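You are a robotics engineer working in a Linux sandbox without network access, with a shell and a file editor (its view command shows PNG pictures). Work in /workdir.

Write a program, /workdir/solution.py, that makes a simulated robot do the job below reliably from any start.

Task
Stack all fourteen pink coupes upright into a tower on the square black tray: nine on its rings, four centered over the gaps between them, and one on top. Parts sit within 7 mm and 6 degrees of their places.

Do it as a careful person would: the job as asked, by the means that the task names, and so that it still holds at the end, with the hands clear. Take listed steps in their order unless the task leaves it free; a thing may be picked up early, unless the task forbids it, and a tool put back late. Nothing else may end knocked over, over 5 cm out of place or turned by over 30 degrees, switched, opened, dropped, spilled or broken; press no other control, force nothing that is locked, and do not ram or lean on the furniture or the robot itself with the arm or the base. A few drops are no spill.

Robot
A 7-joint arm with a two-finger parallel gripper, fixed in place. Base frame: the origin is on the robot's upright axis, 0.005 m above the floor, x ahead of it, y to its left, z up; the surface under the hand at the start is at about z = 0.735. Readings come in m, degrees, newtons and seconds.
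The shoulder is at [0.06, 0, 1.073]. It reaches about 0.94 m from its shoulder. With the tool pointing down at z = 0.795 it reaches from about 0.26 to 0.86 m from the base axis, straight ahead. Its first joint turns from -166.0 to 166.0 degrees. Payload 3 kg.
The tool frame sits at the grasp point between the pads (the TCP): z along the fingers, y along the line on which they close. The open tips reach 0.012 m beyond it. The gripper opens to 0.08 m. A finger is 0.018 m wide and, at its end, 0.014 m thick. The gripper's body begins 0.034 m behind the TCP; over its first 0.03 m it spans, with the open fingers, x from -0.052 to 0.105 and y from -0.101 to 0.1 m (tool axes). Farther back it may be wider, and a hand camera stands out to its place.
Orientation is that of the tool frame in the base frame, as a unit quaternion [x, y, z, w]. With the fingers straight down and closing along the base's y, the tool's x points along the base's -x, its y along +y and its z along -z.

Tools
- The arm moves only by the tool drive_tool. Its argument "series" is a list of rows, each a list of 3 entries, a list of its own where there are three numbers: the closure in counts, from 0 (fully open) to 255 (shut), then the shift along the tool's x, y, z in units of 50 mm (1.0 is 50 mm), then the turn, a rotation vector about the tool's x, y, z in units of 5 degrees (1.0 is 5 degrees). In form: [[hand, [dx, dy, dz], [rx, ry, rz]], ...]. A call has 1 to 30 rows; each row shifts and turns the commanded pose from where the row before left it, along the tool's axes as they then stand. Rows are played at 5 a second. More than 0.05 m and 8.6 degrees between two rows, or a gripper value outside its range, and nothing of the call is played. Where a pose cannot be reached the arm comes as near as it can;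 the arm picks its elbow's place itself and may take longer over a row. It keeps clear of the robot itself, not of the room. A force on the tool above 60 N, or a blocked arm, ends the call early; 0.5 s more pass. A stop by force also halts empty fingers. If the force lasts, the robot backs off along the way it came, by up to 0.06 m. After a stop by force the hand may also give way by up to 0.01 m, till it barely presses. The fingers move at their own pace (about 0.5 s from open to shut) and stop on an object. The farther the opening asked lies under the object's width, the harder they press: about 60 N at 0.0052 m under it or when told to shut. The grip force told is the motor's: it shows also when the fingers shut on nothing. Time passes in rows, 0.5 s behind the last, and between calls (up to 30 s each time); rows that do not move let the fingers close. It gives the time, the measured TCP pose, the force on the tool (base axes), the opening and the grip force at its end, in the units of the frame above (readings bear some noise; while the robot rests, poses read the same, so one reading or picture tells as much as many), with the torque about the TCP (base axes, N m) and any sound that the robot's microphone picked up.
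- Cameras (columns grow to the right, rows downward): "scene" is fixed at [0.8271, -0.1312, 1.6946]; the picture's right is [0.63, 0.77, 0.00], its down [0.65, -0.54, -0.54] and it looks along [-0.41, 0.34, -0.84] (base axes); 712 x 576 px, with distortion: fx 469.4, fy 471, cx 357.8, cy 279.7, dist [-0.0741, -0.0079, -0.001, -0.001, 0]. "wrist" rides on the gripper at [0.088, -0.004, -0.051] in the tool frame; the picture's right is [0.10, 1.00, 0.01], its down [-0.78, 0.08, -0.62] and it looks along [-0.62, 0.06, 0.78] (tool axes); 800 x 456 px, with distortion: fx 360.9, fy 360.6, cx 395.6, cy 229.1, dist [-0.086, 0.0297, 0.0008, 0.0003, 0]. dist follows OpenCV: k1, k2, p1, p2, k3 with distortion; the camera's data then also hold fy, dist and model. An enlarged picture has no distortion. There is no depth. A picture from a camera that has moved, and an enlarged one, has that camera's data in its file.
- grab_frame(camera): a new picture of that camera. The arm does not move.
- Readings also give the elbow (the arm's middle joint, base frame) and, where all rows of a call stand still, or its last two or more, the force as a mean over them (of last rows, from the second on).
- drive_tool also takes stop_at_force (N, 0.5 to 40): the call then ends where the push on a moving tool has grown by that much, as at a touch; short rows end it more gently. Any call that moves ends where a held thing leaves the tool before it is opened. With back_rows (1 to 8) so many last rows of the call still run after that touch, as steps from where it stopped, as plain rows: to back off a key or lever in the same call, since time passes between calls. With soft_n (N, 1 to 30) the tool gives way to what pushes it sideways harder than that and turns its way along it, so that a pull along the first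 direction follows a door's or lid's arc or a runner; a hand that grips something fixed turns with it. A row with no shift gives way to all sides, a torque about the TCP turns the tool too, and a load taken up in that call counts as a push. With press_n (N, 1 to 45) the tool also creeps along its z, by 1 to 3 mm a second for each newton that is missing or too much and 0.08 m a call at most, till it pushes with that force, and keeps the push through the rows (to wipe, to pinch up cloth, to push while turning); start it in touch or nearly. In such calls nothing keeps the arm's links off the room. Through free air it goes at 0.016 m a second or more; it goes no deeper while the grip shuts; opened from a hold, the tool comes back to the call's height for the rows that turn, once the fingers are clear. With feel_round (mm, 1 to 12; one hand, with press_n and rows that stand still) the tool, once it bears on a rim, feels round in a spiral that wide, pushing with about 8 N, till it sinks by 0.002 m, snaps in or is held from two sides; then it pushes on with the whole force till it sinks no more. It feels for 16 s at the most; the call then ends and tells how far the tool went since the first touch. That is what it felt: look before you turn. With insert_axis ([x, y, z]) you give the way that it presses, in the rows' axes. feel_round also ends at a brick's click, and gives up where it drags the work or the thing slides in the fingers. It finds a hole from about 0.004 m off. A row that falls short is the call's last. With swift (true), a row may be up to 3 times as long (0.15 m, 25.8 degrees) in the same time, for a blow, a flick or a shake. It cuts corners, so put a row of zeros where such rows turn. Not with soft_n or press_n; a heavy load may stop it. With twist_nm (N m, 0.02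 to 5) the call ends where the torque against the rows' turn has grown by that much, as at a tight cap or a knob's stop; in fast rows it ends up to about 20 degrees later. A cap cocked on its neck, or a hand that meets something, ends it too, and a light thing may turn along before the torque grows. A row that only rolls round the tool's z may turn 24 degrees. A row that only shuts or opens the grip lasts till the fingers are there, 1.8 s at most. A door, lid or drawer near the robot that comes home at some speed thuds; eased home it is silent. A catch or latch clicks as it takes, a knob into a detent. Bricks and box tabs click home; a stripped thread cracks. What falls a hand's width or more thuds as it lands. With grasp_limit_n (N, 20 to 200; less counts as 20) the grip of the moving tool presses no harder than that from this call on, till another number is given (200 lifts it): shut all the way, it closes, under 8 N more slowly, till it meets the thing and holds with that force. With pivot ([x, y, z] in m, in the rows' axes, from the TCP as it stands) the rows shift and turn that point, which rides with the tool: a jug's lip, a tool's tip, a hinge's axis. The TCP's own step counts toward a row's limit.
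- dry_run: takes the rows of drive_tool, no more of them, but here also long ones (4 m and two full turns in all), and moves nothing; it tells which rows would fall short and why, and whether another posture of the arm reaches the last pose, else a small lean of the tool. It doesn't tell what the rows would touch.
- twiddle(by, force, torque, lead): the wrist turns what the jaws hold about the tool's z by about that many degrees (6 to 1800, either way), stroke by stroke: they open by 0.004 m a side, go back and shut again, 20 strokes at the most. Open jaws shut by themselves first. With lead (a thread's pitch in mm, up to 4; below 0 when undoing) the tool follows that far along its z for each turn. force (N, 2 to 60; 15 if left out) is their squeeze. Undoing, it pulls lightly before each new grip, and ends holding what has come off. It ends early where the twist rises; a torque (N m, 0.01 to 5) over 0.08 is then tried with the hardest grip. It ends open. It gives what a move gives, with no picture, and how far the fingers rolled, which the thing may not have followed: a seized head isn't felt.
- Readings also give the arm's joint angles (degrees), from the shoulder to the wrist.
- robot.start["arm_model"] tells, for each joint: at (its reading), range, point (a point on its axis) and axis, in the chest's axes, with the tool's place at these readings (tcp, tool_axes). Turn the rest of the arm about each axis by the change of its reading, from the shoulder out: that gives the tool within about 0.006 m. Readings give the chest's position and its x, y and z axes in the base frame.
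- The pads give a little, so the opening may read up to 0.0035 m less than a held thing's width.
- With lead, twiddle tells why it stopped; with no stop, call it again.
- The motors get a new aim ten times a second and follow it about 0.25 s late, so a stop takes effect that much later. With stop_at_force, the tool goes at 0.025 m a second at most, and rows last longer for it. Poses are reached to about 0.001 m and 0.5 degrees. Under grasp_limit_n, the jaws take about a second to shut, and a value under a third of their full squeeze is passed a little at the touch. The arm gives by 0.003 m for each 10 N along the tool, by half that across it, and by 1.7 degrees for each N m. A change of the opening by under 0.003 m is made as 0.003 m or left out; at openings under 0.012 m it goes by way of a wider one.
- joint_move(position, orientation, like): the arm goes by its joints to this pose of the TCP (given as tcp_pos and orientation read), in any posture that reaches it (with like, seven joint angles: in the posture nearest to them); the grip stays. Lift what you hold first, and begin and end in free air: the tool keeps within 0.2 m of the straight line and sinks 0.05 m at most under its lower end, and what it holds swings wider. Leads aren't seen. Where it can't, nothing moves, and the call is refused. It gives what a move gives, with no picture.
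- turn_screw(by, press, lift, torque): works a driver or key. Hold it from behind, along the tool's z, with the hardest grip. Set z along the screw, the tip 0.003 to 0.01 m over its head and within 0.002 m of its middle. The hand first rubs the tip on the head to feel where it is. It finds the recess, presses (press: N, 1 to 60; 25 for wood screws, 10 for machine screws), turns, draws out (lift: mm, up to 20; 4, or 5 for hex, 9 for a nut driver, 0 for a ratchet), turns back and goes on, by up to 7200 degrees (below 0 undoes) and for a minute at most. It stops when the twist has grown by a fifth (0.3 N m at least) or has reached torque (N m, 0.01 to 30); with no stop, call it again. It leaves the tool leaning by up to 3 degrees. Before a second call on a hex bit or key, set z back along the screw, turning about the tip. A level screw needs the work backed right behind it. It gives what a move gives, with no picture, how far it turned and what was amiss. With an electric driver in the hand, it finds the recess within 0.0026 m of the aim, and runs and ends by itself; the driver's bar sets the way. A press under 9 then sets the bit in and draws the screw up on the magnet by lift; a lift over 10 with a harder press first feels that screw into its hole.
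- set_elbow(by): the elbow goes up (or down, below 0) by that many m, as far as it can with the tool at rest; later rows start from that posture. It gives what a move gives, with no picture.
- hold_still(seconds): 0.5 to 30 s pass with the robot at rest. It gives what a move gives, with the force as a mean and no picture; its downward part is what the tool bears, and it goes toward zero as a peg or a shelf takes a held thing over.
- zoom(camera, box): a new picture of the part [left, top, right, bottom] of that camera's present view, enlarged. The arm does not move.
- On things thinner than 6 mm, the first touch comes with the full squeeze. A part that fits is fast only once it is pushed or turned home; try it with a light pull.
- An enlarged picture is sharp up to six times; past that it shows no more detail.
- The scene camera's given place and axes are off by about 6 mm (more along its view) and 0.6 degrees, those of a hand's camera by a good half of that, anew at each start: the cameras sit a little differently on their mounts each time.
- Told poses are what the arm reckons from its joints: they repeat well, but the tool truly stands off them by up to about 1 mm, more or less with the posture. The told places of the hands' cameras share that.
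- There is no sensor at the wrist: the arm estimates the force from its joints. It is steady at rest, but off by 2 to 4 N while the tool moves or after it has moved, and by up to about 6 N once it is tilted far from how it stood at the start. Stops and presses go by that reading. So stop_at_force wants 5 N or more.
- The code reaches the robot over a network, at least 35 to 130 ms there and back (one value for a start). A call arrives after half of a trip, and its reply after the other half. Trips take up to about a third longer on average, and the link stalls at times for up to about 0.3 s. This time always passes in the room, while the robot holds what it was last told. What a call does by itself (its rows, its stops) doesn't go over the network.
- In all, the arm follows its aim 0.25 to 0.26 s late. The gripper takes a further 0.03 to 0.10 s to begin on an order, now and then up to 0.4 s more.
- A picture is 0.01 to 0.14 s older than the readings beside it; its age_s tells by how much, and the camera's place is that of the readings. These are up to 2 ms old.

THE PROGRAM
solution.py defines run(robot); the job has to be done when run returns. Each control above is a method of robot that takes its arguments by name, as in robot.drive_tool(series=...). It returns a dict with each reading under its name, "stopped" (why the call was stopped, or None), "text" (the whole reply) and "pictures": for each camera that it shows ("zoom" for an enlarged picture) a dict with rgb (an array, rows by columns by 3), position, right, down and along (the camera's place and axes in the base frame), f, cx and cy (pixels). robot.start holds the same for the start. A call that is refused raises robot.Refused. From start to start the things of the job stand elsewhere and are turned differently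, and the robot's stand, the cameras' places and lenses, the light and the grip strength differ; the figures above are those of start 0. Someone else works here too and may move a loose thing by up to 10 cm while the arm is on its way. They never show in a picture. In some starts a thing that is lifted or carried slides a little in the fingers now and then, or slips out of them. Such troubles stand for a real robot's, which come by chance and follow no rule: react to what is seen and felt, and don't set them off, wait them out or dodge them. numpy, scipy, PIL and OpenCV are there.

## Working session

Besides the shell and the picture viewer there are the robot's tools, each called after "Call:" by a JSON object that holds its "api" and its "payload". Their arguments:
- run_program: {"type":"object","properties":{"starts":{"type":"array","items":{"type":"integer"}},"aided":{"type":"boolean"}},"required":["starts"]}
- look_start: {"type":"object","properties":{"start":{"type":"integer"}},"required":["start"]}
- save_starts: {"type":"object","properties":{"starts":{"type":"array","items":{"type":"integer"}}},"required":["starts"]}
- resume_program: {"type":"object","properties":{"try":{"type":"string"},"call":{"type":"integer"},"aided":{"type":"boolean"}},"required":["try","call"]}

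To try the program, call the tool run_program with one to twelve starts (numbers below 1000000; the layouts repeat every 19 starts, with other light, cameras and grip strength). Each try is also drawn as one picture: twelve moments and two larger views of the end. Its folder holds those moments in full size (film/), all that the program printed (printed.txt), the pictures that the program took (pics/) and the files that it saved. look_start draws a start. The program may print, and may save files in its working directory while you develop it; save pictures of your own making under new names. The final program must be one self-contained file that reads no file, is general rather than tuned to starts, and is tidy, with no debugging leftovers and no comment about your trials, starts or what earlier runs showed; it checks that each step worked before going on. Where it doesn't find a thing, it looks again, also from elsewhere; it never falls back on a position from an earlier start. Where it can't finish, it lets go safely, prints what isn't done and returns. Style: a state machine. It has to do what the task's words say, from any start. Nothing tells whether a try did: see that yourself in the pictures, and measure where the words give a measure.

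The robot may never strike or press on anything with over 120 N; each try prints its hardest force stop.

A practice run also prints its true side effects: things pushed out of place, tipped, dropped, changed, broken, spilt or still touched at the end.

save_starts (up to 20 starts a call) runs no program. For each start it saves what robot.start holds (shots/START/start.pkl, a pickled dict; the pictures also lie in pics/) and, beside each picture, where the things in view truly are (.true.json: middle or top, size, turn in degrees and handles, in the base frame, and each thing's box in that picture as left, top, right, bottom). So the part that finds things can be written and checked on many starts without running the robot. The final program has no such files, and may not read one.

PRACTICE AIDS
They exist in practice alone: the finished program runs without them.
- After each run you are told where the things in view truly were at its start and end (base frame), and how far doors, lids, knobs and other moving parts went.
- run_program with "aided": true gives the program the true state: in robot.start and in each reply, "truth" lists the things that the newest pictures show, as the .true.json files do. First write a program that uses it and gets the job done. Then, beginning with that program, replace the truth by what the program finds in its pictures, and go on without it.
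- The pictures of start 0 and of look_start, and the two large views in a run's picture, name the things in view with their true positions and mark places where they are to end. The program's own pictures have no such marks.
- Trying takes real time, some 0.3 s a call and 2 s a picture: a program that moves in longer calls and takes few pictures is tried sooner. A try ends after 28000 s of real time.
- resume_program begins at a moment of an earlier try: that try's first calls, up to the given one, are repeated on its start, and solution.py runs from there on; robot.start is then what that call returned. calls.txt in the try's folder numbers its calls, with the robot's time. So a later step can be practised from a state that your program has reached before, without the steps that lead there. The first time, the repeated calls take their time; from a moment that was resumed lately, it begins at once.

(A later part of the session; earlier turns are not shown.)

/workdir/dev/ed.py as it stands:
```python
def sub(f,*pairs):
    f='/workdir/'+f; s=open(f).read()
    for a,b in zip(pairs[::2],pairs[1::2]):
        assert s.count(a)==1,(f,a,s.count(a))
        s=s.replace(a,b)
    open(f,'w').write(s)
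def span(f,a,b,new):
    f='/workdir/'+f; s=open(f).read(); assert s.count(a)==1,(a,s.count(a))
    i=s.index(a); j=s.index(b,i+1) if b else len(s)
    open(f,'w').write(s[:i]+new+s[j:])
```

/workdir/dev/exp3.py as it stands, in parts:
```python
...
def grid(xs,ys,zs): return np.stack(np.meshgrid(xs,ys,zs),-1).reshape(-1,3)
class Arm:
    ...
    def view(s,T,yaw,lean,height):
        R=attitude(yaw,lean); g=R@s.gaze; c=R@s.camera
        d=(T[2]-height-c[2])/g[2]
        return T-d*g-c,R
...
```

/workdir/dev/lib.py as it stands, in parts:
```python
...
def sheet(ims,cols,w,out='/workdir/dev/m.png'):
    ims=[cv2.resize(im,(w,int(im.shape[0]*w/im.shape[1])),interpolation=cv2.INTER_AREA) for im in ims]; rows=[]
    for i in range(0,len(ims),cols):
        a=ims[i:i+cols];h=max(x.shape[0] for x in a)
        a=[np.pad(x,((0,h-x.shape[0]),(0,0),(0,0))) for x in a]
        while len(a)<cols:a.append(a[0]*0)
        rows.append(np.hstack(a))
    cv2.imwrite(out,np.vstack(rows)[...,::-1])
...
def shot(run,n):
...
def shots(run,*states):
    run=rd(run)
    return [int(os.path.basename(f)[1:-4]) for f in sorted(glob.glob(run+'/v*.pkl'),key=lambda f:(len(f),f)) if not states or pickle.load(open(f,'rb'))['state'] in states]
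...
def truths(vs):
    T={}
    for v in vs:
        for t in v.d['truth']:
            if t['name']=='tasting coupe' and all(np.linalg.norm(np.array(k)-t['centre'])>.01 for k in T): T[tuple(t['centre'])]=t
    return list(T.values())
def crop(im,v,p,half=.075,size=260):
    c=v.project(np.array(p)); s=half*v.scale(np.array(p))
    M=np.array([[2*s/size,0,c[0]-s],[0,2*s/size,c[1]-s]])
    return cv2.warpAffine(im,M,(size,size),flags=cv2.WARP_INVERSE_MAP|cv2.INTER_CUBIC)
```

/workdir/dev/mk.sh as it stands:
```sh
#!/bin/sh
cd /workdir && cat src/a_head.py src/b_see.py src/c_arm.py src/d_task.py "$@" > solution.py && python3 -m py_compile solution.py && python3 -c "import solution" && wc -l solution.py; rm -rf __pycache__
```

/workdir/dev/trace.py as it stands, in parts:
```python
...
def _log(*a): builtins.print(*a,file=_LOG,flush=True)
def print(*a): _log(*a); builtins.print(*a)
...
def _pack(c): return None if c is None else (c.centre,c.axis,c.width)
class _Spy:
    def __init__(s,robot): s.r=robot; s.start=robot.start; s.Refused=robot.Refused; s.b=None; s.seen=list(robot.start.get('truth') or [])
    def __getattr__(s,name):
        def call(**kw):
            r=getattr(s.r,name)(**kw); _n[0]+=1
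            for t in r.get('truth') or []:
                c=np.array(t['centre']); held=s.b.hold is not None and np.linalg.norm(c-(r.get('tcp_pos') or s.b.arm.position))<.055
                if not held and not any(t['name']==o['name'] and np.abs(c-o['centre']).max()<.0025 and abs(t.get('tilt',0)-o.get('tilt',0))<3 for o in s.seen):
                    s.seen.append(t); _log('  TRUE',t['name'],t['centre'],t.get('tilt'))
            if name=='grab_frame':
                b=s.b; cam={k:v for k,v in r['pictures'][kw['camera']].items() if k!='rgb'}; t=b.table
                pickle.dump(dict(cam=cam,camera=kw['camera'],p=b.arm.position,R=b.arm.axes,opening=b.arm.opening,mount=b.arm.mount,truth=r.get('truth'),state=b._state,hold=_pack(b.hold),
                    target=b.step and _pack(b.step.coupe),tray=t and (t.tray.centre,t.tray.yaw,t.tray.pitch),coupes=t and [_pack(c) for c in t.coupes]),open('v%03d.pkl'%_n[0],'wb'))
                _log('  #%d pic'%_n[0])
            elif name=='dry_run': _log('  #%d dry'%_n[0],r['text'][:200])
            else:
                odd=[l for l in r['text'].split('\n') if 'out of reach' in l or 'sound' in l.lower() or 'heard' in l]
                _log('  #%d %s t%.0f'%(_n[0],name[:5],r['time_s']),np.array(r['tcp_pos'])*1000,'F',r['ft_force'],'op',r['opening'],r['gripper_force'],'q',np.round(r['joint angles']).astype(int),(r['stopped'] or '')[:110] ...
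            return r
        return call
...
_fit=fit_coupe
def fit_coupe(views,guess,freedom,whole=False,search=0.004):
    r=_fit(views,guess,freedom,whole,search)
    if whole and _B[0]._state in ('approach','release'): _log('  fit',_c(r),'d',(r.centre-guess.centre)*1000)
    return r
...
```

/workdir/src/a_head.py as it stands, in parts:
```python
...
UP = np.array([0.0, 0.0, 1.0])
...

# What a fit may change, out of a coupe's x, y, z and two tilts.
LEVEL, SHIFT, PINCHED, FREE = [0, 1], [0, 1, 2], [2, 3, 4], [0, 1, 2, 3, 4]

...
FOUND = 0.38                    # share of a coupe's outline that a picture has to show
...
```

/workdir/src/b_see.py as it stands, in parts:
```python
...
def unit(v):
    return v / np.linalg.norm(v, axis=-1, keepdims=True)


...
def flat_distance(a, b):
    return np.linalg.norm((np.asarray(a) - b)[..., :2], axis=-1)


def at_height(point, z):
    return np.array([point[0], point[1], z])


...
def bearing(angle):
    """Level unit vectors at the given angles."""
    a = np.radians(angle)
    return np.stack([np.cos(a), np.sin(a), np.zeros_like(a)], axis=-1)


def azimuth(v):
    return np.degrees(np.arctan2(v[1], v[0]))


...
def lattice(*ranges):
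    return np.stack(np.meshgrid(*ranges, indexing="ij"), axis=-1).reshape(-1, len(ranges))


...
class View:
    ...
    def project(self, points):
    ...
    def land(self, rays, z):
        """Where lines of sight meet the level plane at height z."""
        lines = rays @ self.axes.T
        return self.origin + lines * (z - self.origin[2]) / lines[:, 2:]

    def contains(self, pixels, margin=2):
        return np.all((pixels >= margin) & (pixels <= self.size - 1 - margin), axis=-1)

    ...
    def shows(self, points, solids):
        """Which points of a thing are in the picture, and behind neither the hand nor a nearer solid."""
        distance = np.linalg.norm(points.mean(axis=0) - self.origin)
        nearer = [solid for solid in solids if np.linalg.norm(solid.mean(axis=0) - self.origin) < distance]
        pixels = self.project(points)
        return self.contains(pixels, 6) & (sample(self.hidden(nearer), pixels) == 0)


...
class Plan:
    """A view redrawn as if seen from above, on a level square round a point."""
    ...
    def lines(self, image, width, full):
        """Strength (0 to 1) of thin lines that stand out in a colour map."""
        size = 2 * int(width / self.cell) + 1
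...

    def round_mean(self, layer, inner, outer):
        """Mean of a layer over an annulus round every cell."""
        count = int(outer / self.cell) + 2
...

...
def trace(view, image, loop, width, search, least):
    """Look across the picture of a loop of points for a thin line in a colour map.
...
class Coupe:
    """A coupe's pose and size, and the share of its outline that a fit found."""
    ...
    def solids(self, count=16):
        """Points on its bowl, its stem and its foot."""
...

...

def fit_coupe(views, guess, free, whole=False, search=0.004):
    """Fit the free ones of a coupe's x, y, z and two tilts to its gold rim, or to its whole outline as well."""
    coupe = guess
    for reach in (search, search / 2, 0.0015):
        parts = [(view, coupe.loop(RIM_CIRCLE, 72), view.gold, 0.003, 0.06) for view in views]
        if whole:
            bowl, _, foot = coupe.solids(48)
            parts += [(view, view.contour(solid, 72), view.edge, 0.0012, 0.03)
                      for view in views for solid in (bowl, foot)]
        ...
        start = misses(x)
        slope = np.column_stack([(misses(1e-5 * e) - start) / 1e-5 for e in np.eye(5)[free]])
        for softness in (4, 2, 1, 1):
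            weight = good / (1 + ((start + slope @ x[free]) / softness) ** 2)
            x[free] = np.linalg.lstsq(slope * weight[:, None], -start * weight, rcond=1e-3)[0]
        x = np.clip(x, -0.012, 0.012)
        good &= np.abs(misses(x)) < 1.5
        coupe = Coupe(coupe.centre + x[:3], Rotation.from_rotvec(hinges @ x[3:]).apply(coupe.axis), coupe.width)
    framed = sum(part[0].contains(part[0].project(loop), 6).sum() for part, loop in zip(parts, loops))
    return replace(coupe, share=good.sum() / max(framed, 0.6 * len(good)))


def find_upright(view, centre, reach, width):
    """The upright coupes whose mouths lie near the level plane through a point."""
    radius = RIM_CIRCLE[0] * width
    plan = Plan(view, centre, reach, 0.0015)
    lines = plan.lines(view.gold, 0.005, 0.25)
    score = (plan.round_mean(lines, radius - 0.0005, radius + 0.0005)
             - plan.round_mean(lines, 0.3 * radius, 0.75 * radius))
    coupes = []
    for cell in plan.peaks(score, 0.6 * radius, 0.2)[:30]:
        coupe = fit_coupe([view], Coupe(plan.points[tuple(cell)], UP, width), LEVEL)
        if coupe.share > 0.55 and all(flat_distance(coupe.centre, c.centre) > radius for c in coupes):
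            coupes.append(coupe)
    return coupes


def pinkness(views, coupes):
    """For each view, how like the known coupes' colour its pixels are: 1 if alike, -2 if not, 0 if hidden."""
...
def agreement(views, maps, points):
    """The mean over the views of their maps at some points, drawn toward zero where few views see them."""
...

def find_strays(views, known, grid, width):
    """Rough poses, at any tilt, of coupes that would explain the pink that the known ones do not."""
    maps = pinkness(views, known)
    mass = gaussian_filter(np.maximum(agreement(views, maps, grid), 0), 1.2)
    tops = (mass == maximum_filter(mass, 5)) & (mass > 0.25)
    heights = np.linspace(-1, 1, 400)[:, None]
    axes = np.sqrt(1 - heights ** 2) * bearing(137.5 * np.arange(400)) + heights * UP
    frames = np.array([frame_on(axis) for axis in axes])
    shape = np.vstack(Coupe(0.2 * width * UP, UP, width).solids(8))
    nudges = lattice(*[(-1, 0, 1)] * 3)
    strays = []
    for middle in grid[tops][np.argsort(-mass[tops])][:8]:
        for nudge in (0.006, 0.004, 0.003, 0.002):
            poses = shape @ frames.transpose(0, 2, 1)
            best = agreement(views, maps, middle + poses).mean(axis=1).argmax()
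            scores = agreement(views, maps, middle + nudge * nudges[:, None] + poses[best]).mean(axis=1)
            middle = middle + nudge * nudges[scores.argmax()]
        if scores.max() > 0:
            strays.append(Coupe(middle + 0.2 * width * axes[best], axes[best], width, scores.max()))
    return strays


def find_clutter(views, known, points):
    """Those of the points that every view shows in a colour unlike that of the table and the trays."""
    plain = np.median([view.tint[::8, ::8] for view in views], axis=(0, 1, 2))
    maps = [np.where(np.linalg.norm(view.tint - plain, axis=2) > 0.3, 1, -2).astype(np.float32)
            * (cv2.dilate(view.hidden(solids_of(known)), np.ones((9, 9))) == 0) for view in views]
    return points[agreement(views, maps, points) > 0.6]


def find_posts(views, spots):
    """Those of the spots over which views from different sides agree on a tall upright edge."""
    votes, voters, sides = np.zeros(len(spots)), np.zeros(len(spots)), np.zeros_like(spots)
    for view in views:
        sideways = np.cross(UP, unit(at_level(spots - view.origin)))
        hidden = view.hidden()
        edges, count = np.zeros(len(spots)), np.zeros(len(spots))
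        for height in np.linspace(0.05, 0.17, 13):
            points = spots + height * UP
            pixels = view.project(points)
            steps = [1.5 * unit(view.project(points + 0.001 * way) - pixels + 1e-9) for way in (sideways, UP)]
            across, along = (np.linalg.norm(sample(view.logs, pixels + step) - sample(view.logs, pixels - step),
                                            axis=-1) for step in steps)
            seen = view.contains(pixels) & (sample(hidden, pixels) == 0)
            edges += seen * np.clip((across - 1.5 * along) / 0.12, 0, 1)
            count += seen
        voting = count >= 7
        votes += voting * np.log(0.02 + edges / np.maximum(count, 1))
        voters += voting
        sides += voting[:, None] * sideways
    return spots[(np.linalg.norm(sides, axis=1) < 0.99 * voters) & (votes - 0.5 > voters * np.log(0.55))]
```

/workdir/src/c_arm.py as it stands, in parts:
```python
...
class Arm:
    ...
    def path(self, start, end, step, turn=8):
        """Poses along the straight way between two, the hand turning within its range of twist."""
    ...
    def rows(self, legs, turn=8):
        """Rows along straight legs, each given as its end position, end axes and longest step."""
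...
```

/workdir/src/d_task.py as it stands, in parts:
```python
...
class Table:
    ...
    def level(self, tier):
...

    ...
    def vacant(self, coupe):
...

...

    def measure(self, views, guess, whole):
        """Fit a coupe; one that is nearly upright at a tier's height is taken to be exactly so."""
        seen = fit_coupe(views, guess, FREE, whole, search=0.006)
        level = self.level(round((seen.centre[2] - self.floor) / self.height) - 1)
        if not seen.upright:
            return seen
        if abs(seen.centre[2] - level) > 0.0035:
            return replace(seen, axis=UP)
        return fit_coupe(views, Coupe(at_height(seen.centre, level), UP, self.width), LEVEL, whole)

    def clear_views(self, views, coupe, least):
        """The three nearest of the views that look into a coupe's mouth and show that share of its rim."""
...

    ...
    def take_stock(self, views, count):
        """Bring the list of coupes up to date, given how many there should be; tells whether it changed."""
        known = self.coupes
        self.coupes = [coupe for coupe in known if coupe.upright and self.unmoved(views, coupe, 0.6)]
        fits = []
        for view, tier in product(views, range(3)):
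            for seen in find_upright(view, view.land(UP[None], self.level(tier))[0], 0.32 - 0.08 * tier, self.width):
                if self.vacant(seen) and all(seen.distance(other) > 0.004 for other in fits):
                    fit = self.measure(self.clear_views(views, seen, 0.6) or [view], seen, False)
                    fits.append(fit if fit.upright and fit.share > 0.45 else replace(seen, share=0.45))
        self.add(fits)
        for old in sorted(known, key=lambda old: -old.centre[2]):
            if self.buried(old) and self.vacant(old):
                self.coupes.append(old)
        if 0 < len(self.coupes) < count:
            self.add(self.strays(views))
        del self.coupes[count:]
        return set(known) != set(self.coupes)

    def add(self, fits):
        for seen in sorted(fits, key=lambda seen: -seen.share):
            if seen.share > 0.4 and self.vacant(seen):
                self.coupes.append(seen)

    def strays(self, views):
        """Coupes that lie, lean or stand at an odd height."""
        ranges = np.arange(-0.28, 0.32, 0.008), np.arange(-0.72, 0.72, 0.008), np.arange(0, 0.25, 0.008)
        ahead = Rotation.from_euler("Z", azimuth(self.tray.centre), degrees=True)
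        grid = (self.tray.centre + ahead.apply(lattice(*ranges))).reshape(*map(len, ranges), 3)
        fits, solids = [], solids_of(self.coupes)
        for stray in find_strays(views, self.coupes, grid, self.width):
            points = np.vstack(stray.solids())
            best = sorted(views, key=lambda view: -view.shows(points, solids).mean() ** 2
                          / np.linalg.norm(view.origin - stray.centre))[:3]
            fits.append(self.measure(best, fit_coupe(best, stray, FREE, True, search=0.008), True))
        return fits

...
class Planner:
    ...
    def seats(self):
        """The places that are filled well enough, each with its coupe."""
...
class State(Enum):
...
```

View /workdir/dev/m.png

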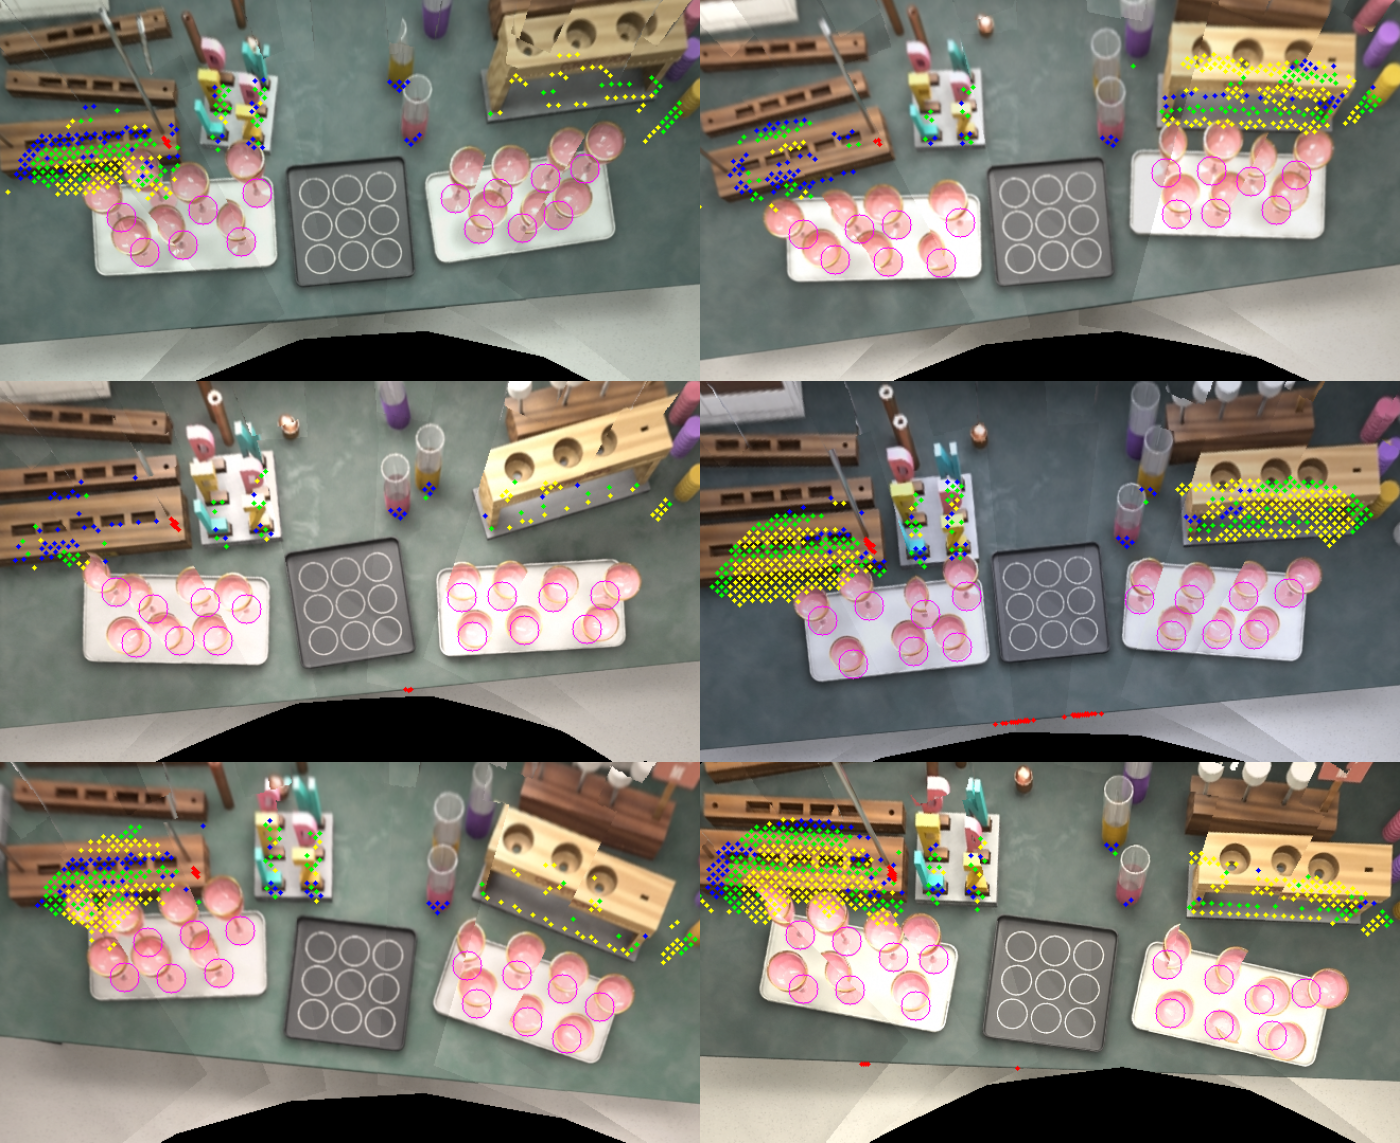

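```bash
cd /workdir && cat > dev/t16.py <<'EOF'
from lib import *
ims=[]
for run in map(int,sys.argv[1:]):
    vs=[shot(run,n) for n in shots(run,'survey')[:7]]; t=vs[0].table; t.take_stock(vs,14)
    for k in truths(vs):
        if all(flat_distance(k['centre'],c.centre)>.01 for c in t.coupes):
            g=Coupe(at_height(k['centre'],t.level(0)),UP,t.width)
            for v in vs:
                if v.contains(v.project(g.centre)):
                    a,b=fit_coupe([v],g,LEVEL),fit_coupe([v],g,LEVEL,True)
                    radius=.49*t.width; plan=Plan(v,g.centre,.06,.0015); lines=plan.lines(v.gold,.005,.25)
                    score=plan.round_mean(lines,radius-.0005,radius+.0005)-plan.round_mean(lines,.3*radius,.75*radius)
                    print(run,v.n,'rim %.2f whole %.2f score %.2f'%(a.share,b.share,score[37:44,37:44].max()),np.abs(v.land(UP[None],t.level(0))[0]-g.centre))
                    ims.append(crop(v.rgb,v,g.centre,.05)); ims.append(crop(np.repeat(np.clip(v.gold*400+80,0,255).astype(np.uint8)[...,None],3,2),v,g.centre,.05))
sheet(ims,6,220)
EOF
cd dev && python3 t16.py 43 31
```

```text
43 23 rim 0.47 whole 0.48 score 0.42 [0.1  0.04 0.  ]
43 25 rim 0.47 whole 0.37 score 0.30 [0.01 0.07 0.  ]
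43 27 rim 0.46 whole 0.37 score 0.28 [0.11 0.16 0.  ]
43 29 rim 0.50 whole 0.32 score 0.36 [0.23 0.27 0.  ]
31 21 rim 0.46 whole 0.41 score 0.25 [0.06 0.08 0.  ]
31 23 rim 0.39 whole 0.40 score 0.20 [0.05 0.17 0.  ]
31 25 rim 0.46 whole 0.34 score 0.21 [0.17 0.27 0.  ]
31 27 rim 0.46 whole 0.34 score 0.24 [0.27 0.37 0.  ]
```

View /workdir/dev/m.png

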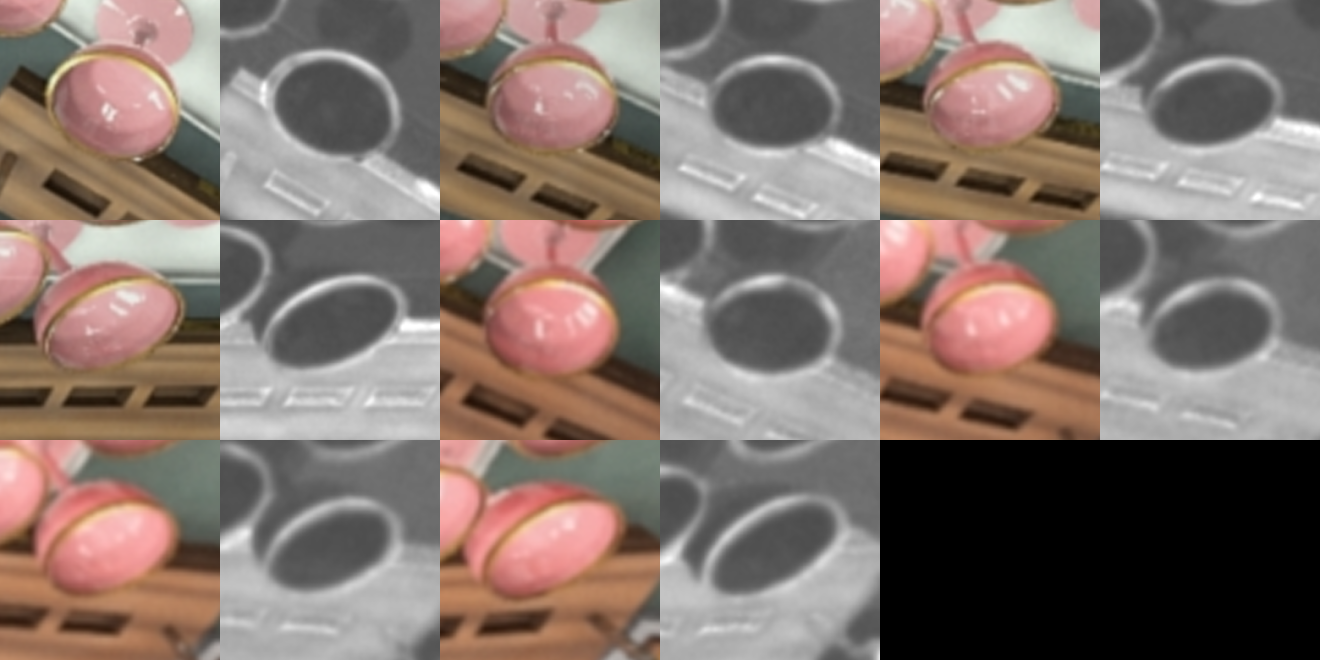

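```bash
cd /workdir && cat > /tmp/e3.py <<'EOF'
import sys; sys.path.insert(0,'/workdir/dev')
from ed import *
sub('src/b_see.py',"if coupe.share > 0.55 and all(","if coupe.share > FOUND and all(",
"np.zeros(len(spots)), np.zeros(len(spots)), np.zeros_like(spots)","np.zeros(len(spots)), np.zeros(len(spots)), np.zeros_like(spots)",
"sides += voting[:, None] * sideways","sides += voting[:, None] * bearing(2 * azimuth(sideways.T))","< 0.99 * voters","< 0.95 * voters")
span('src/b_see.py','def find_strays(','def find_clutter','''def find_strays(views, known, grid, width):
    """Rough poses, at any tilt, of coupes that would explain the pink that the known ones do not."""
    maps = pinkness(views, known)
    mass = gaussian_filter(np.maximum(agreement(views, maps, grid), 0), 1.2)
    tops = (mass == maximum_filter(mass, 5)) & (mass > 0.2)
    heights = np.linspace(-1, 1, 400)[:, None]
    tilted = np.sqrt(1 - heights ** 2) * bearing(137.5 * np.arange(400)) + heights * UP
    resting = np.vstack([UP, unit(bearing(np.arange(0, 360, 6)) + LYING_SLOPE * UP)])
    floor, nudges, strays = grid[..., 2].min(), lattice(*[(-1, 0, 1)] * 3), []
    for axes, highest in ((resting, floor + 0.003), (tilted, np.inf)):
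        shapes = np.array([np.vstack(Coupe(0.2 * width * axis, axis, width).solids(8)) for axis in axes])
        limits = np.array([floor - 0.005, highest]) - shapes[..., 2].min(axis=1, keepdims=True)
        for middle in grid[tops][np.argsort(-mass[tops])][:8]:
            for nudge in (0.008, 0.004, 0.002):
                middles = np.repeat(middle + nudge * nudges[:, None], len(axes), axis=1)
                middles[..., 2] = np.clip(middles[..., 2], *limits.T)
                scores = agreement(views, maps, middles[:, :, None] + shapes).mean(axis=2)
                best = np.unravel_index(scores.argmax(), scores.shape)
                middle, axis = middles[best], axes[best[1]]
            if scores[best] > 0:
                strays.append(Coupe(middle + 0.2 * width * axis, axis, width, scores[best]))
    return strays


''')
sub('src/a_head.py','''
# What a fit may change''','''LYING_SLOPE = 0.065             # of the axis of a coupe that lies on its side

# What a fit may change''')
sub('src/d_task.py','''                    fit = self.measure(self.clear_views(views, seen, 0.6) or [view], seen, False)
                    fits.append(fit if fit.upright and fit.share > 0.45 else replace(seen, share=0.45))
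''','''                    clear = self.clear_views(views, seen, 0.6)
                    fit = len(clear) > 1 and self.measure(clear, seen, False)
                    sure = fit and fit.upright and fit.share > FOUND
                    fits.append(fit if sure else replace(seen, share=min(0.65 * seen.share, 0.4)))
''','if seen.share > 0.4 and self.vacant(seen):','if seen.share > FOUND and self.vacant(seen):')
sub('dev/trace.py','''            r=getattr(s.r,name)(**kw); _n[0]+=1
''','''            if INJECT and name=='drive_tool' and s.b._state=='carry' and s.b.previous is State.GRASP and s.drops and len(s.b.planner.seats())>=s.drops[0] and s.b.step.place:
                s.drops.pop(0); rows=kw['series']; k=int(s.rng.integers(1,max(2,min(12,len(rows)-2)))); op=int(255*(1-(s.b.table.width+.012)/.08))
                s.r.drive_tool(series=rows[:k]+[[op,*x[1:]] for x in rows[k:k+3]]); _n[0]+=1; _log('  INJECT row',k,'of',len(rows)); builtins.print('drop at',len(s.b.planner.seats()),'call',_n[0])
                r=s.r.drive_tool(series=[[255,[0,0,0],[0,0,0]]]); r['stopped']='injected'
            else: r=getattr(s.r,name)(**kw)
            _n[0]+=1
''',"s.b=None; s.seen","s.b=None; s.rng=np.random.default_rng(int(1e4*sum(robot.start['tcp_pos']))); s.drops=sorted(s.rng.choice(14,INJECT,replace=False)); s.seen",
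"class _Spy:","INJECT=0\nclass _Spy:")
open('/workdir/dev/inj.py','w').write('INJECT=2\n')
EOF
python3 /tmp/e3.py && cd dev && python3 t14.py
```

```text
/workdir/runs/008_start26 14 14 14.562888383865356
   [-0.39  1.27  0.76] 86 86 0.49
   rough [0.14 0.71 0.77] 0.25 fit 0.25 94 7
   rough [0.14 0.71 0.77] 0.24 fit 0.25 94 6
   rough [0.44 0.72 0.81] 0.02 fit 0.17 0 16
   rough [0.45 0.62 0.81] 0.01 fit 0.17 8 7
   rough [0.13 0.62 0.77] 0.43 fit 0.49 86 2
   rough [0.12 0.6  0.77] 0.21 fit 0.15 84 8
   rough [0.15 0.68 0.74] 0.26 fit 0.19 164 8
   rough [0.14 0.71 0.76] 0.23 fit 0.25 94 5
   rough [0.45 0.72 0.77] 0.16 fit 0.15 136 6
   rough [0.43 0.59 0.81] 0.12 fit 0.15 36 4
   rough [0.62 0.4  0.75] 0.06 fit 0.21 150 6
   rough [0.12 0.62 0.77] 0.43 fit 0.49 86 5
   rough [0.13 0.59 0.83] 0.31 fit 0.17 28 3
/workdir/runs/008_start31 12 14 15.63258695602417
   [ 2.54  1.42 -0.8 ] 0 0 0.66
   rough [0.21 0.85 0.83] 0.49 fit 0.37 0 3
   rough [0.69 0.2  0.78] 0.26 fit 0.36 85 4
   rough [0.21 0.87 0.8 ] 0.55 fit 0.22 131 7
   rough [1.05 0.24 0.86] 0.4 fit 0.17 58 4
   rough [1.11 0.27 0.82] 0.34 fit 0.13 118 3
   rough [0.71 0.17 0.77] 0.23 fit 0.18 156 3
   rough [0.15 1.14 0.81] 0.04 fit 0.19 88 7
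   rough [0.65 0.12 0.89] 0.04 fit 0.16 29 4
/workdir/runs/008_start32 12 14 11.967974185943604
   rough [0.27 0.53 0.83] 0.14 fit 0.1 6 7
   rough [0.55 0.07 0.83] 0.18 fit 0.08 0 11
   rough [0.55 0.07 0.83] 0.19 fit 0.12 0 13
   rough [0.29 0.55 0.77] 0.18 fit 0.15 137 7
   rough [0.54 0.06 0.84] 0.3 fit 0.2 23 11
   rough [0.45 0.53 0.83] 0.05 fit 0.15 25 4
   rough [0.53 0.06 0.92] 0.24 fit 0.1 25 8
/workdir/runs/010_start13 9 14 15.264117240905762
   [-0.82  0.12  1.3 ] 86 86 0.63
   rough [0.72 0.03 0.78] 0.56 fit 0.63 86 7
   rough [0.41 0.33 0.83] 0.52 fit 0.16 4 2
   rough [0.42 0.28 0.78] 0.52 fit 0.18 86 5
   rough [0.5  0.27 0.78] 0.35 fit 0.12 88 5
   rough [0.43 0.4  0.78] 0.44 fit 0.17 87 2
   rough [0.38 0.37 0.78] 0.57 fit 0.16 82 8
   rough [0.71 0.03 0.79] 0.56 fit 0.63 86 7
   rough [0.43 0.34 0.77] 0.56 fit 0.19 131 3
   rough [0.41 0.28 0.82] 0.51 fit 0.19 62 5
   rough [0.49 0.27 0.83] 0.44 fit 0.19 50 5
   rough [0.45 0.53 0.83] 0.05 fit 0.16 24 32
   rough [0.45 0.39 0.79] 0.4 fit 0.21 146 6
   rough [0.38 0.37 0.79] 0.56 fit 0.18 84 4
   rough [0.45 0.61 0.8 ] 0.08 fit 0.18 67 2
/workdir/runs/010_start10 10 14 14.93501877784729
   [-0.02 -0.07  1.47] 87 86 0.46
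   rough [-0.06  0.96  0.76] 0.57 fit 0.46 87 1
   rough [0.53 0.54 0.77] 0.58 fit 0.18 89 2
   rough [0.5  0.84 0.77] 0.19 fit 0.21 77 3
   rough [0.49 0.51 0.76] 0.59 fit 0.17 90 9
   rough [0.49 0.52 0.76] 0.59 fit 0.17 88 2
   rough [0.5  0.75 0.77] 0.14 fit 0.17 79 11
   rough [0.45 0.58 0.77] 0.54 fit 0.16 82 4
   rough [1.08 0.25 0.76] 0.15 fit 0.18 76 14
   rough [-0.08  0.99  0.76] 0.51 fit 0.19 120 33
   rough [0.52 0.56 0.77] 0.57 fit 0.23 145 7
   rough [0.5  0.84 0.79] 0.27 fit 0.23 60 6
   rough [0.48 0.52 0.78] 0.6 fit 0.2 160 3
   rough [0.47 0.57 0.76] 0.61 fit 0.18 111 8
   rough [0.53 0.78 0.76] 0.3 fit 0.19 137 12
   rough [0.46 0.58 0.81] 0.55 fit 0.13 58 6
   rough [1.1  0.27 0.76] 0.25 fit 0.17 114 15
```

```bash
cd /workdir && cat > /tmp/e4.py <<'EOF'
import sys; sys.path.insert(0,'/workdir/dev')
from ed import *
sub('src/b_see.py','def fit_coupe(views, guess, free, whole=False, search=0.004):','def fit_coupe(views, guess, free, whole=False, search=0.004, solids=()):',
'''    framed = sum(part[0].contains(part[0].project(loop), 6).sum() for part, loop in zip(parts, loops))
    return replace(coupe, share=good.sum() / max(framed, 0.6 * len(good)))''',
'''    shown = np.concatenate([view.shows(loop, solids) if solids else view.contains(view.project(loop), 6)
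                            for view, loop, *_ in parts])
    return replace(coupe, share=np.sum(good & shown) / max(shown.sum(), 0.6 * len(good)))''',
'''    heights = np.linspace(-1, 1, 400)[:, None]
    tilted = np.sqrt(1 - heights ** 2) * bearing(137.5 * np.arange(400)) + heights * UP''',
'''    heights = np.linspace(-1, 1, 250)[:, None]
    tilted = np.sqrt(1 - heights ** 2) * bearing(137.5 * np.arange(250)) + heights * UP''','axis, width).solids(8)) for axis in axes])','axis, width).solids(6)) for axis in axes])')
sub('src/d_task.py','''    def measure(self, views, guess, whole):''','''    def measure(self, views, guess, **options):''','seen = fit_coupe(views, guess, FREE, whole, search=0.006)','seen = fit_coupe(views, guess, FREE, search=0.006, **options)','UP, self.width), LEVEL, whole)','UP, self.width), LEVEL, **options)',
'self.measure(clear, seen, False)','self.measure(clear, seen)','''            fits.append(self.measure(best, fit_coupe(best, stray, FREE, True, search=0.008), True))''','''            rough = fit_coupe(best, stray, FREE, whole=True, search=0.008)
            fits.append(self.measure(best, rough, whole=True, solids=solids))''')
sub('dev/trace.py','''whole=False,search=0.004):
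    r=_fit(views,guess,freedom,whole,search)''','''whole=False,search=0.004,solids=()):
    r=_fit(views,guess,freedom,whole,search,solids)''')
EOF
python3 /tmp/e4.py && dev/mk.sh dev/trace.py dev/inj.py
```

```text
1398 solution.py
```

Call:
{"api": "run_program", "payload": {"starts": [46,47,48,49,50,51], "aided": true}}

```text
start 46: the program ran to its end; ended at 1263 s after 759 calls; force stops 0; side effects: none; picture: runs/012_start46/film.png
truly, at the start (base frame, m): square drip tray middle [0.494, 0.508, 0.748], turned -38.0 degrees; tasting coupe middle [0.164, 0.782, 0.782], turned 51.0 degrees; tasting coupe middle [0.149, 0.685, 0.782], turned -110.0 degrees; tasting coupe middle [0.247, 0.742, 0.782], turned -124.0 degrees; tasting coupe middle [0.247, 0.621, 0.782], turned 113.0 degrees; tasting coupe middle [0.31, 0.657, 0.782], turned -2.0 degrees; tasting coupe middle [0.311, 0.571, 0.782], turned -114.0 degrees; tasting coupe middle [0.39, 0.627, 0.782], turned 38.0 degrees; tasting coupe middle [0.621, 0.396, 0.782], turned 130.0 degrees; tasting coupe middle [0.617, 0.305, 0.782], turned -49.0 degrees; tasting coupe middle [0.687, 0.329, 0.782], turned -42.0 degrees; tasting coupe middle [0.679, 0.246, 0.782], turned -67.0 degrees; tasting coupe middle [0.764, 0.262, 0.782], turned -32.0 degrees; tasting coupe middle [0.729, 0.199, 0.782], turned 89.0 degrees; tasting coupe middle [0.829, 0.207, 0.782], turned -144.0 degrees; serving tray middle [0.251, 0.674, 0.748], turned -38.0 degrees
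truly, at the end (base frame, m): square drip tray middle [0.494, 0.508, 0.748], turned -38.0 degrees; tasting coupe middle [0.454, 0.504, 0.852], turned 51.0 degrees; tasting coupe middle [0.493, 0.508, 0.781], turned -158.0 degrees; tasting coupe middle [0.533, 0.513, 0.852], turned -169.0 degrees; tasting coupe middle [0.54, 0.472, 0.781], turned 134.0 degrees; tasting coupe middle [0.486, 0.589, 0.781], turned -8.0 degrees; tasting coupe middle [0.448, 0.544, 0.781], turned 171.0 degrees; tasting coupe middle [0.457, 0.462, 0.781], turned 43.0 degrees; tasting coupe middle [0.29, 0.583, 0.772], turned -130.0 degrees; tasting coupe middle [0.575, 0.517, 0.781], turned -7.0 degrees; tasting coupe middle [0.53, 0.552, 0.781], turned -165.0 degrees; tasting coupe middle [0.502, 0.427, 0.781], turned 145.0 degrees; tasting coupe middle [0.413, 0.497, 0.781], turned 14.0 degrees; tasting coupe middle [0.49, 0.55, 0.852], turned 95.0 degrees; tasting coupe middle [0.497, 0.468, 0.852], turned 176.0 degrees
drop at 2 call 73
drop at 5 call 145
Not done: 1 of the tower's places lack an upright coupe.
FIN1 CAL1 SUR11 CHO36 APP35 GRA32 CAR32 SET28 REL28 REC7 FIN1
WORST 81.1 0

start 47: the program ran to its end; ended at 560 s after 327 calls; force stops 0; side effects: none; picture: runs/012_start47/film.png
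truly, at the start (base frame, m): square drip tray middle [0.522, 0.433, 0.739], turned -57.0 degrees; tasting coupe middle [0.251, 0.813, 0.776], turned 141.0 degrees; tasting coupe middle [0.203, 0.756, 0.776], turned 41.0 degrees; tasting coupe middle [0.285, 0.749, 0.776], turned 145.0 degrees; tasting coupe middle [0.262, 0.681, 0.776], turned 123.0 degrees; tasting coupe middle [0.357, 0.678, 0.776], turned 77.0 degrees; tasting coupe middle [0.324, 0.612, 0.776], turned -93.0 degrees; tasting coupe middle [0.413, 0.611, 0.776], turned -137.0 degrees; tasting coupe middle [0.642, 0.256, 0.776], turned 174.0 degrees; tasting coupe middle [0.633, 0.181, 0.776], turned -14.0 degrees; tasting coupe middle [0.708, 0.213, 0.776], turned 180.0 degrees; tasting coupe middle [0.7, 0.125, 0.776], turned -22.0 degrees; tasting coupe middle [0.787, 0.138, 0.776], turned 54.0 degrees; tasting coupe middle [0.751, 0.07, 0.776], turned 113.0 degrees; tasting coupe middle [0.828, 0.075, 0.776], turned 104.0 degrees; serving tray middle [0.304, 0.699, 0.739], turned -47.0 degrees
truly, at the end (base frame, m): square drip tray middle [0.522, 0.433, 0.739], turned -57.0 degrees; tasting coupe middle [0.512, 0.39, 0.851], turned 81.0 degrees; tasting coupe middle [0.53, 0.475, 0.851], turned 41.0 degrees; tasting coupe middle [0.479, 0.44, 0.851], turned 113.0 degrees; tasting coupe middle [0.606, 0.414, 0.775], turned 55.0 degrees; tasting coupe middle [0.54, 0.519, 0.775], turned 112.0 degrees; tasting coupe middle [0.573, 0.466, 0.775], turned -93.0 degrees; tasting coupe middle [0.521, 0.432, 0.775], turned -138.0 degrees; tasting coupe middle [0.488, 0.482, 0.775], turned 165.0 degrees; tasting coupe middle [0.556, 0.381, 0.775], turned 26.0 degrees; tasting coupe middle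 [0.469, 0.398, 0.775], turned 180.0 degrees; tasting coupe middle [0.436, 0.449, 0.775], turned -28.0 degrees; tasting coupe middle [0.504, 0.348, 0.775], turned -26.0 degrees; tasting coupe middle [0.587, 0.21, 0.78], turned 25.0 degrees; tasting coupe middle [0.565, 0.423, 0.851], turned 143.0 degrees
drop at 6 call 137
drop at 9 call 224
Not done: 1 of the tower's places lack an upright coupe.
FIN1 CAL1 SUR5 CHO16 APP15 GRA15 CAR15 SET13 REL13 REC2 FIN1
WORST 87.3 0

start 48: the program ran to its end; ended at 1108 s after 774 calls; force stops 0; side effects: none; picture: runs/012_start48/film.png
truly, at the start (base frame, m): square drip tray middle [0.473, 0.509, 0.74], turned -61.0 degrees; tasting coupe middle [0.114, 0.854, 0.776], turned 164.0 degrees; tasting coupe middle [0.078, 0.749, 0.776], turned -35.0 degrees; tasting coupe middle [0.154, 0.781, 0.776], turned 8.0 degrees; tasting coupe middle [0.146, 0.675, 0.776], turned 147.0 degrees; tasting coupe middle [0.214, 0.734, 0.776], turned -158.0 degrees; tasting coupe middle [0.218, 0.649, 0.776], turned 78.0 degrees; tasting coupe middle [0.301, 0.661, 0.776], turned -114.0 degrees; tasting coupe middle [0.617, 0.387, 0.776], turned 120.0 degrees; tasting coupe middle [0.596, 0.301, 0.776], turned 146.0 degrees; tasting coupe middle [0.666, 0.326, 0.776], turned -27.0 degrees; tasting coupe middle [0.646, 0.242, 0.776], turned 129.0 degrees; tasting coupe middle [0.735, 0.264, 0.776], turned -70.0 degrees; tasting coupe middle [0.684, 0.179, 0.776], turned -91.0 degrees; tasting coupe middle [0.793, 0.192, 0.776], turned -54.0 degrees
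truly, at the end (base frame, m): square drip tray middle [0.473, 0.509, 0.74], turned -61.0 degrees; tasting coupe middle [0.114, 0.854, 0.776], turned 164.0 degrees; tasting coupe middle [0.513, 0.496, 0.845], turned -17.0 degrees; tasting coupe middle [0.154, 0.781, 0.776], turned 8.0 degrees; tasting coupe middle [0.551, 0.482, 0.774], turned 173.0 degrees; tasting coupe middle [0.393, 0.529, 0.774], turned -108.0 degrees; tasting coupe middle [0.421, 0.48, 0.774], turned 88.0 degrees; tasting coupe middle [0.523, 0.537, 0.774], turned -114.0 degrees; tasting coupe middle [0.473, 0.508, 0.774], turned 100.0 degrees; tasting coupe middle [0.446, 0.558, 0.774], turned 170.0 degrees; tasting coupe middle [0.301, 0.662, 0.779], turned 174.0 degrees; tasting coupe middle [0.501, 0.455, 0.774], turned 164.0 degrees; tasting coupe middle [0.496, 0.585, 0.774], turned -45.0 degrees; tasting coupe middle [0.449, 0.431, 0.774], turned -156.0 degrees; tasting coupe middle [0.485, 0.547, 0.845], turned -55.0 degrees
drop at 3 call 108
drop at 10 call 589
Not done: 3 of the tower's places lack an upright coupe.
FIN1 CAL1 SUR31 CHO39 APP39 GRA14 CAR14 SET12 REL12 REC27
WORST 81.3 0

start 49: the program ran to its end; ended at 615 s after 380 calls; force stops 0; side effects: none; picture: runs/012_start49/film.png
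truly, at the start (base frame, m): square drip tray middle [0.444, 0.344, 0.739], turned -52.0 degrees; tasting coupe middle [0.132, 0.724, 0.774], turned -158.0 degrees; tasting coupe middle [0.11, 0.656, 0.774], turned 37.0 degrees; tasting coupe middle [0.204, 0.675, 0.774], turned 42.0 degrees; tasting coupe middle [0.186, 0.604, 0.774], turned 87.0 degrees; tasting coupe middle [0.277, 0.6, 0.774], turned -61.0 degrees; tasting coupe middle [0.252, 0.538, 0.774], turned 14.0 degrees; tasting coupe middle [0.354, 0.547, 0.774], turned 52.0 degrees; tasting coupe middle [0.596, 0.198, 0.774], turned -74.0 degrees; tasting coupe middle [0.57, 0.112, 0.774], turned -9.0 degrees; tasting coupe middle [0.647, 0.14, 0.774], turned -42.0 degrees; tasting coupe middle [0.623, 0.069, 0.774], turned -140.0 degrees; tasting coupe middle [0.702, 0.089, 0.774], turned 55.0 degrees; tasting coupe middle [0.69, 0.003, 0.774], turned -106.0 degrees; tasting coupe middle [0.778, -0.008, 0.774], turned 97.0 degrees; serving tray middle [0.226, 0.615, 0.739], turned -40.0 degrees
truly, at the end (base frame, m): square drip tray middle [0.444, 0.345, 0.739], turned -52.0 degrees; tasting coupe middle [0.442, 0.343, 0.918], turned -157.0 degrees; tasting coupe middle [0.402, 0.349, 0.846], turned 33.0 degrees; tasting coupe middle [0.447, 0.384, 0.846], turned 43.0 degrees; tasting coupe middle [0.433, 0.263, 0.774], turned 42.0 degrees; tasting coupe middle [0.397, 0.308, 0.774], turned -60.0 degrees; tasting coupe middle [0.407, 0.391, 0.774], turned -42.0 degrees; tasting coupe middle [0.442, 0.344, 0.774], turned 52.0 degrees; tasting coupe middle [0.489, 0.381, 0.774], turned -44.0 degrees; tasting coupe middle [0.479, 0.298, 0.774], turned 72.0 degrees; tasting coupe middle [0.526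, 0.335, 0.774], turned -57.0 degrees; tasting coupe middle [0.451, 0.426, 0.774], turned 170.0 degrees; tasting coupe middle [0.362, 0.353, 0.774], turned 100.0 degrees; tasting coupe middle [0.485, 0.338, 0.846], turned -56.0 degrees; tasting coupe middle [0.438, 0.304, 0.846], turned 52.0 degrees
drop at 4 call 107
drop at 8 call 216
The tower stands.
FIN1 CAL1 SUR7 CHO19 APP17 GRA16 CAR16 SET14 REL14 REC3 FIN1
WORST 3.5 0

start 50: the program ran to its end; ended at 669 s after 414 calls; force stops 0; side effects: none; picture: runs/012_start50/film.png
truly, at the start (base frame, m): square drip tray middle [0.465, 0.449, 0.751], turned -53.0 degrees; tasting coupe middle [0.214, 0.846, 0.789], turned -120.0 degrees; tasting coupe middle [0.179, 0.763, 0.789], turned 49.0 degrees; tasting coupe middle [0.256, 0.778, 0.789], turned -97.0 degrees; tasting coupe middle [0.239, 0.698, 0.789], turned 130.0 degrees; tasting coupe middle [0.328, 0.724, 0.789], turned 103.0 degrees; tasting coupe middle [0.308, 0.64, 0.789], turned 80.0 degrees; tasting coupe middle [0.393, 0.667, 0.789], turned 91.0 degrees; tasting coupe middle [0.642, 0.314, 0.789], turned 108.0 degrees; tasting coupe middle [0.605, 0.252, 0.789], turned -103.0 degrees; tasting coupe middle [0.694, 0.234, 0.789], turned 161.0 degrees; tasting coupe middle [0.644, 0.16, 0.789], turned 22.0 degrees; tasting coupe middle [0.735, 0.154, 0.789], turned -148.0 degrees; tasting coupe middle [0.674, 0.084, 0.789], turned 79.0 degrees; tasting coupe middle [0.76, 0.081, 0.789], turned -35.0 degrees; pink tube middle [0.699, 0.442, 0.783], turned -61.0 degrees
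truly, at the end (base frame, m): square drip tray middle [0.465, 0.449, 0.751], turned -53.0 degrees; tasting coupe middle [0.464, 0.449, 0.945], turned -125.0 degrees; tasting coupe middle [0.509, 0.443, 0.867], turned 89.0 degrees; tasting coupe middle [0.459, 0.404, 0.867], turned 4.0 degrees; tasting coupe middle [0.554, 0.438, 0.788], turned 170.0 degrees; tasting coupe middle [0.414, 0.41, 0.788], turned 104.0 degrees; tasting coupe middle [0.426, 0.5, 0.788], turned 115.0 degrees; tasting coupe middle [0.503, 0.397, 0.788], turned 152.0 degrees; tasting coupe middle [0.464, 0.448, 0.788], turned 122.0 degrees; tasting coupe middle [0.514, 0.486, 0.788], turned -103.0 degrees; tasting coupe middle [0.477, 0.539, 0.788], turned -168.0 degrees; tasting coupe middle [0.376, 0.461, 0.788], turned 46.0 degrees; tasting coupe middle [0.454, 0.36, 0.788], turned 157.0 degrees; tasting coupe middle [0.47, 0.493, 0.867], turned 79.0 degrees; tasting coupe middle [0.421, 0.455, 0.867], turned -33.0 degrees
drop at 0 call 69
drop at 8 call 244
The tower stands.
FIN1 CAL1 SUR7 CHO19 APP17 GRA17 CAR20 REC3 SET17 REL14 FIN1
WORST 2.1 0

start 51: the program ran to its end; ended at 574 s after 348 calls; force stops 0; side effects: none; picture: runs/012_start51/film.png
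truly, at the start (base frame, m): square drip tray middle [0.414, 0.295, 0.754], turned -55.0 degrees; tasting coupe middle [0.156, 0.672, 0.793], turned 89.0 degrees; tasting coupe middle [0.101, 0.604, 0.793], turned 14.0 degrees; tasting coupe middle [0.211, 0.616, 0.793], turned 73.0 degrees; tasting coupe middle [0.168, 0.515, 0.793], turned -160.0 degrees; tasting coupe middle [0.252, 0.532, 0.793], turned -11.0 degrees; tasting coupe middle [0.227, 0.457, 0.793], turned -141.0 degrees; tasting coupe middle [0.319, 0.476, 0.793], turned -77.0 degrees; tasting coupe middle [0.577, 0.14, 0.793], turned -97.0 degrees; tasting coupe middle [0.55, 0.058, 0.793], turned -54.0 degrees; tasting coupe middle [0.63, 0.057, 0.793], turned 163.0 degrees; tasting coupe middle [0.605, -0.03, 0.793], turned 174.0 degrees; tasting coupe middle [0.685, 0.002, 0.793], turned 39.0 degrees; tasting coupe middle [0.675, -0.095, 0.793], turned 94.0 degrees; tasting coupe middle [0.767, -0.036, 0.793], turned 169.0 degrees; pink tube middle [0.626, 0.316, 0.785], turned 8.0 degrees
truly, at the end (base frame, m): square drip tray middle [0.414, 0.295, 0.754], turned -55.0 degrees; tasting coupe middle [0.154, 0.735, 0.779], turned -33.0 degrees; tasting coupe middle [0.46, 0.287, 0.872], turned 59.0 degrees; tasting coupe middle [0.421, 0.34, 0.872], turned 103.0 degrees; tasting coupe middle [0.429, 0.385, 0.792], turned -175.0 degrees; tasting coupe middle [0.451, 0.241, 0.792], turned 34.0 degrees; tasting coupe middle [0.361, 0.257, 0.792], turned -111.0 degrees; tasting coupe middle [0.414, 0.294, 0.792], turned -62.0 degrees; tasting coupe middle [0.466, 0.332, 0.792], turned -95.0 degrees; tasting coupe middle [0.377, 0.347, 0.792], turned -9.0 degrees; tasting coupe middle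 [0.503, 0.28, 0.792], turned 148.0 degrees; tasting coupe middle [0.323, 0.31, 0.792], turned -146.0 degrees; tasting coupe middle [0.398, 0.204, 0.792], turned 79.0 degrees; tasting coupe middle [0.368, 0.302, 0.872], turned 114.0 degrees; tasting coupe middle [0.406, 0.249, 0.872], turned 120.0 degrees
drop at 11 call 280
Not done: 1 of the tower's places lack an upright coupe.
FIN1 CAL1 SUR5 CHO17 APP16 GRA16 CAR16 SET14 REL14 REC2 FIN1
WORST 91.7 0
```

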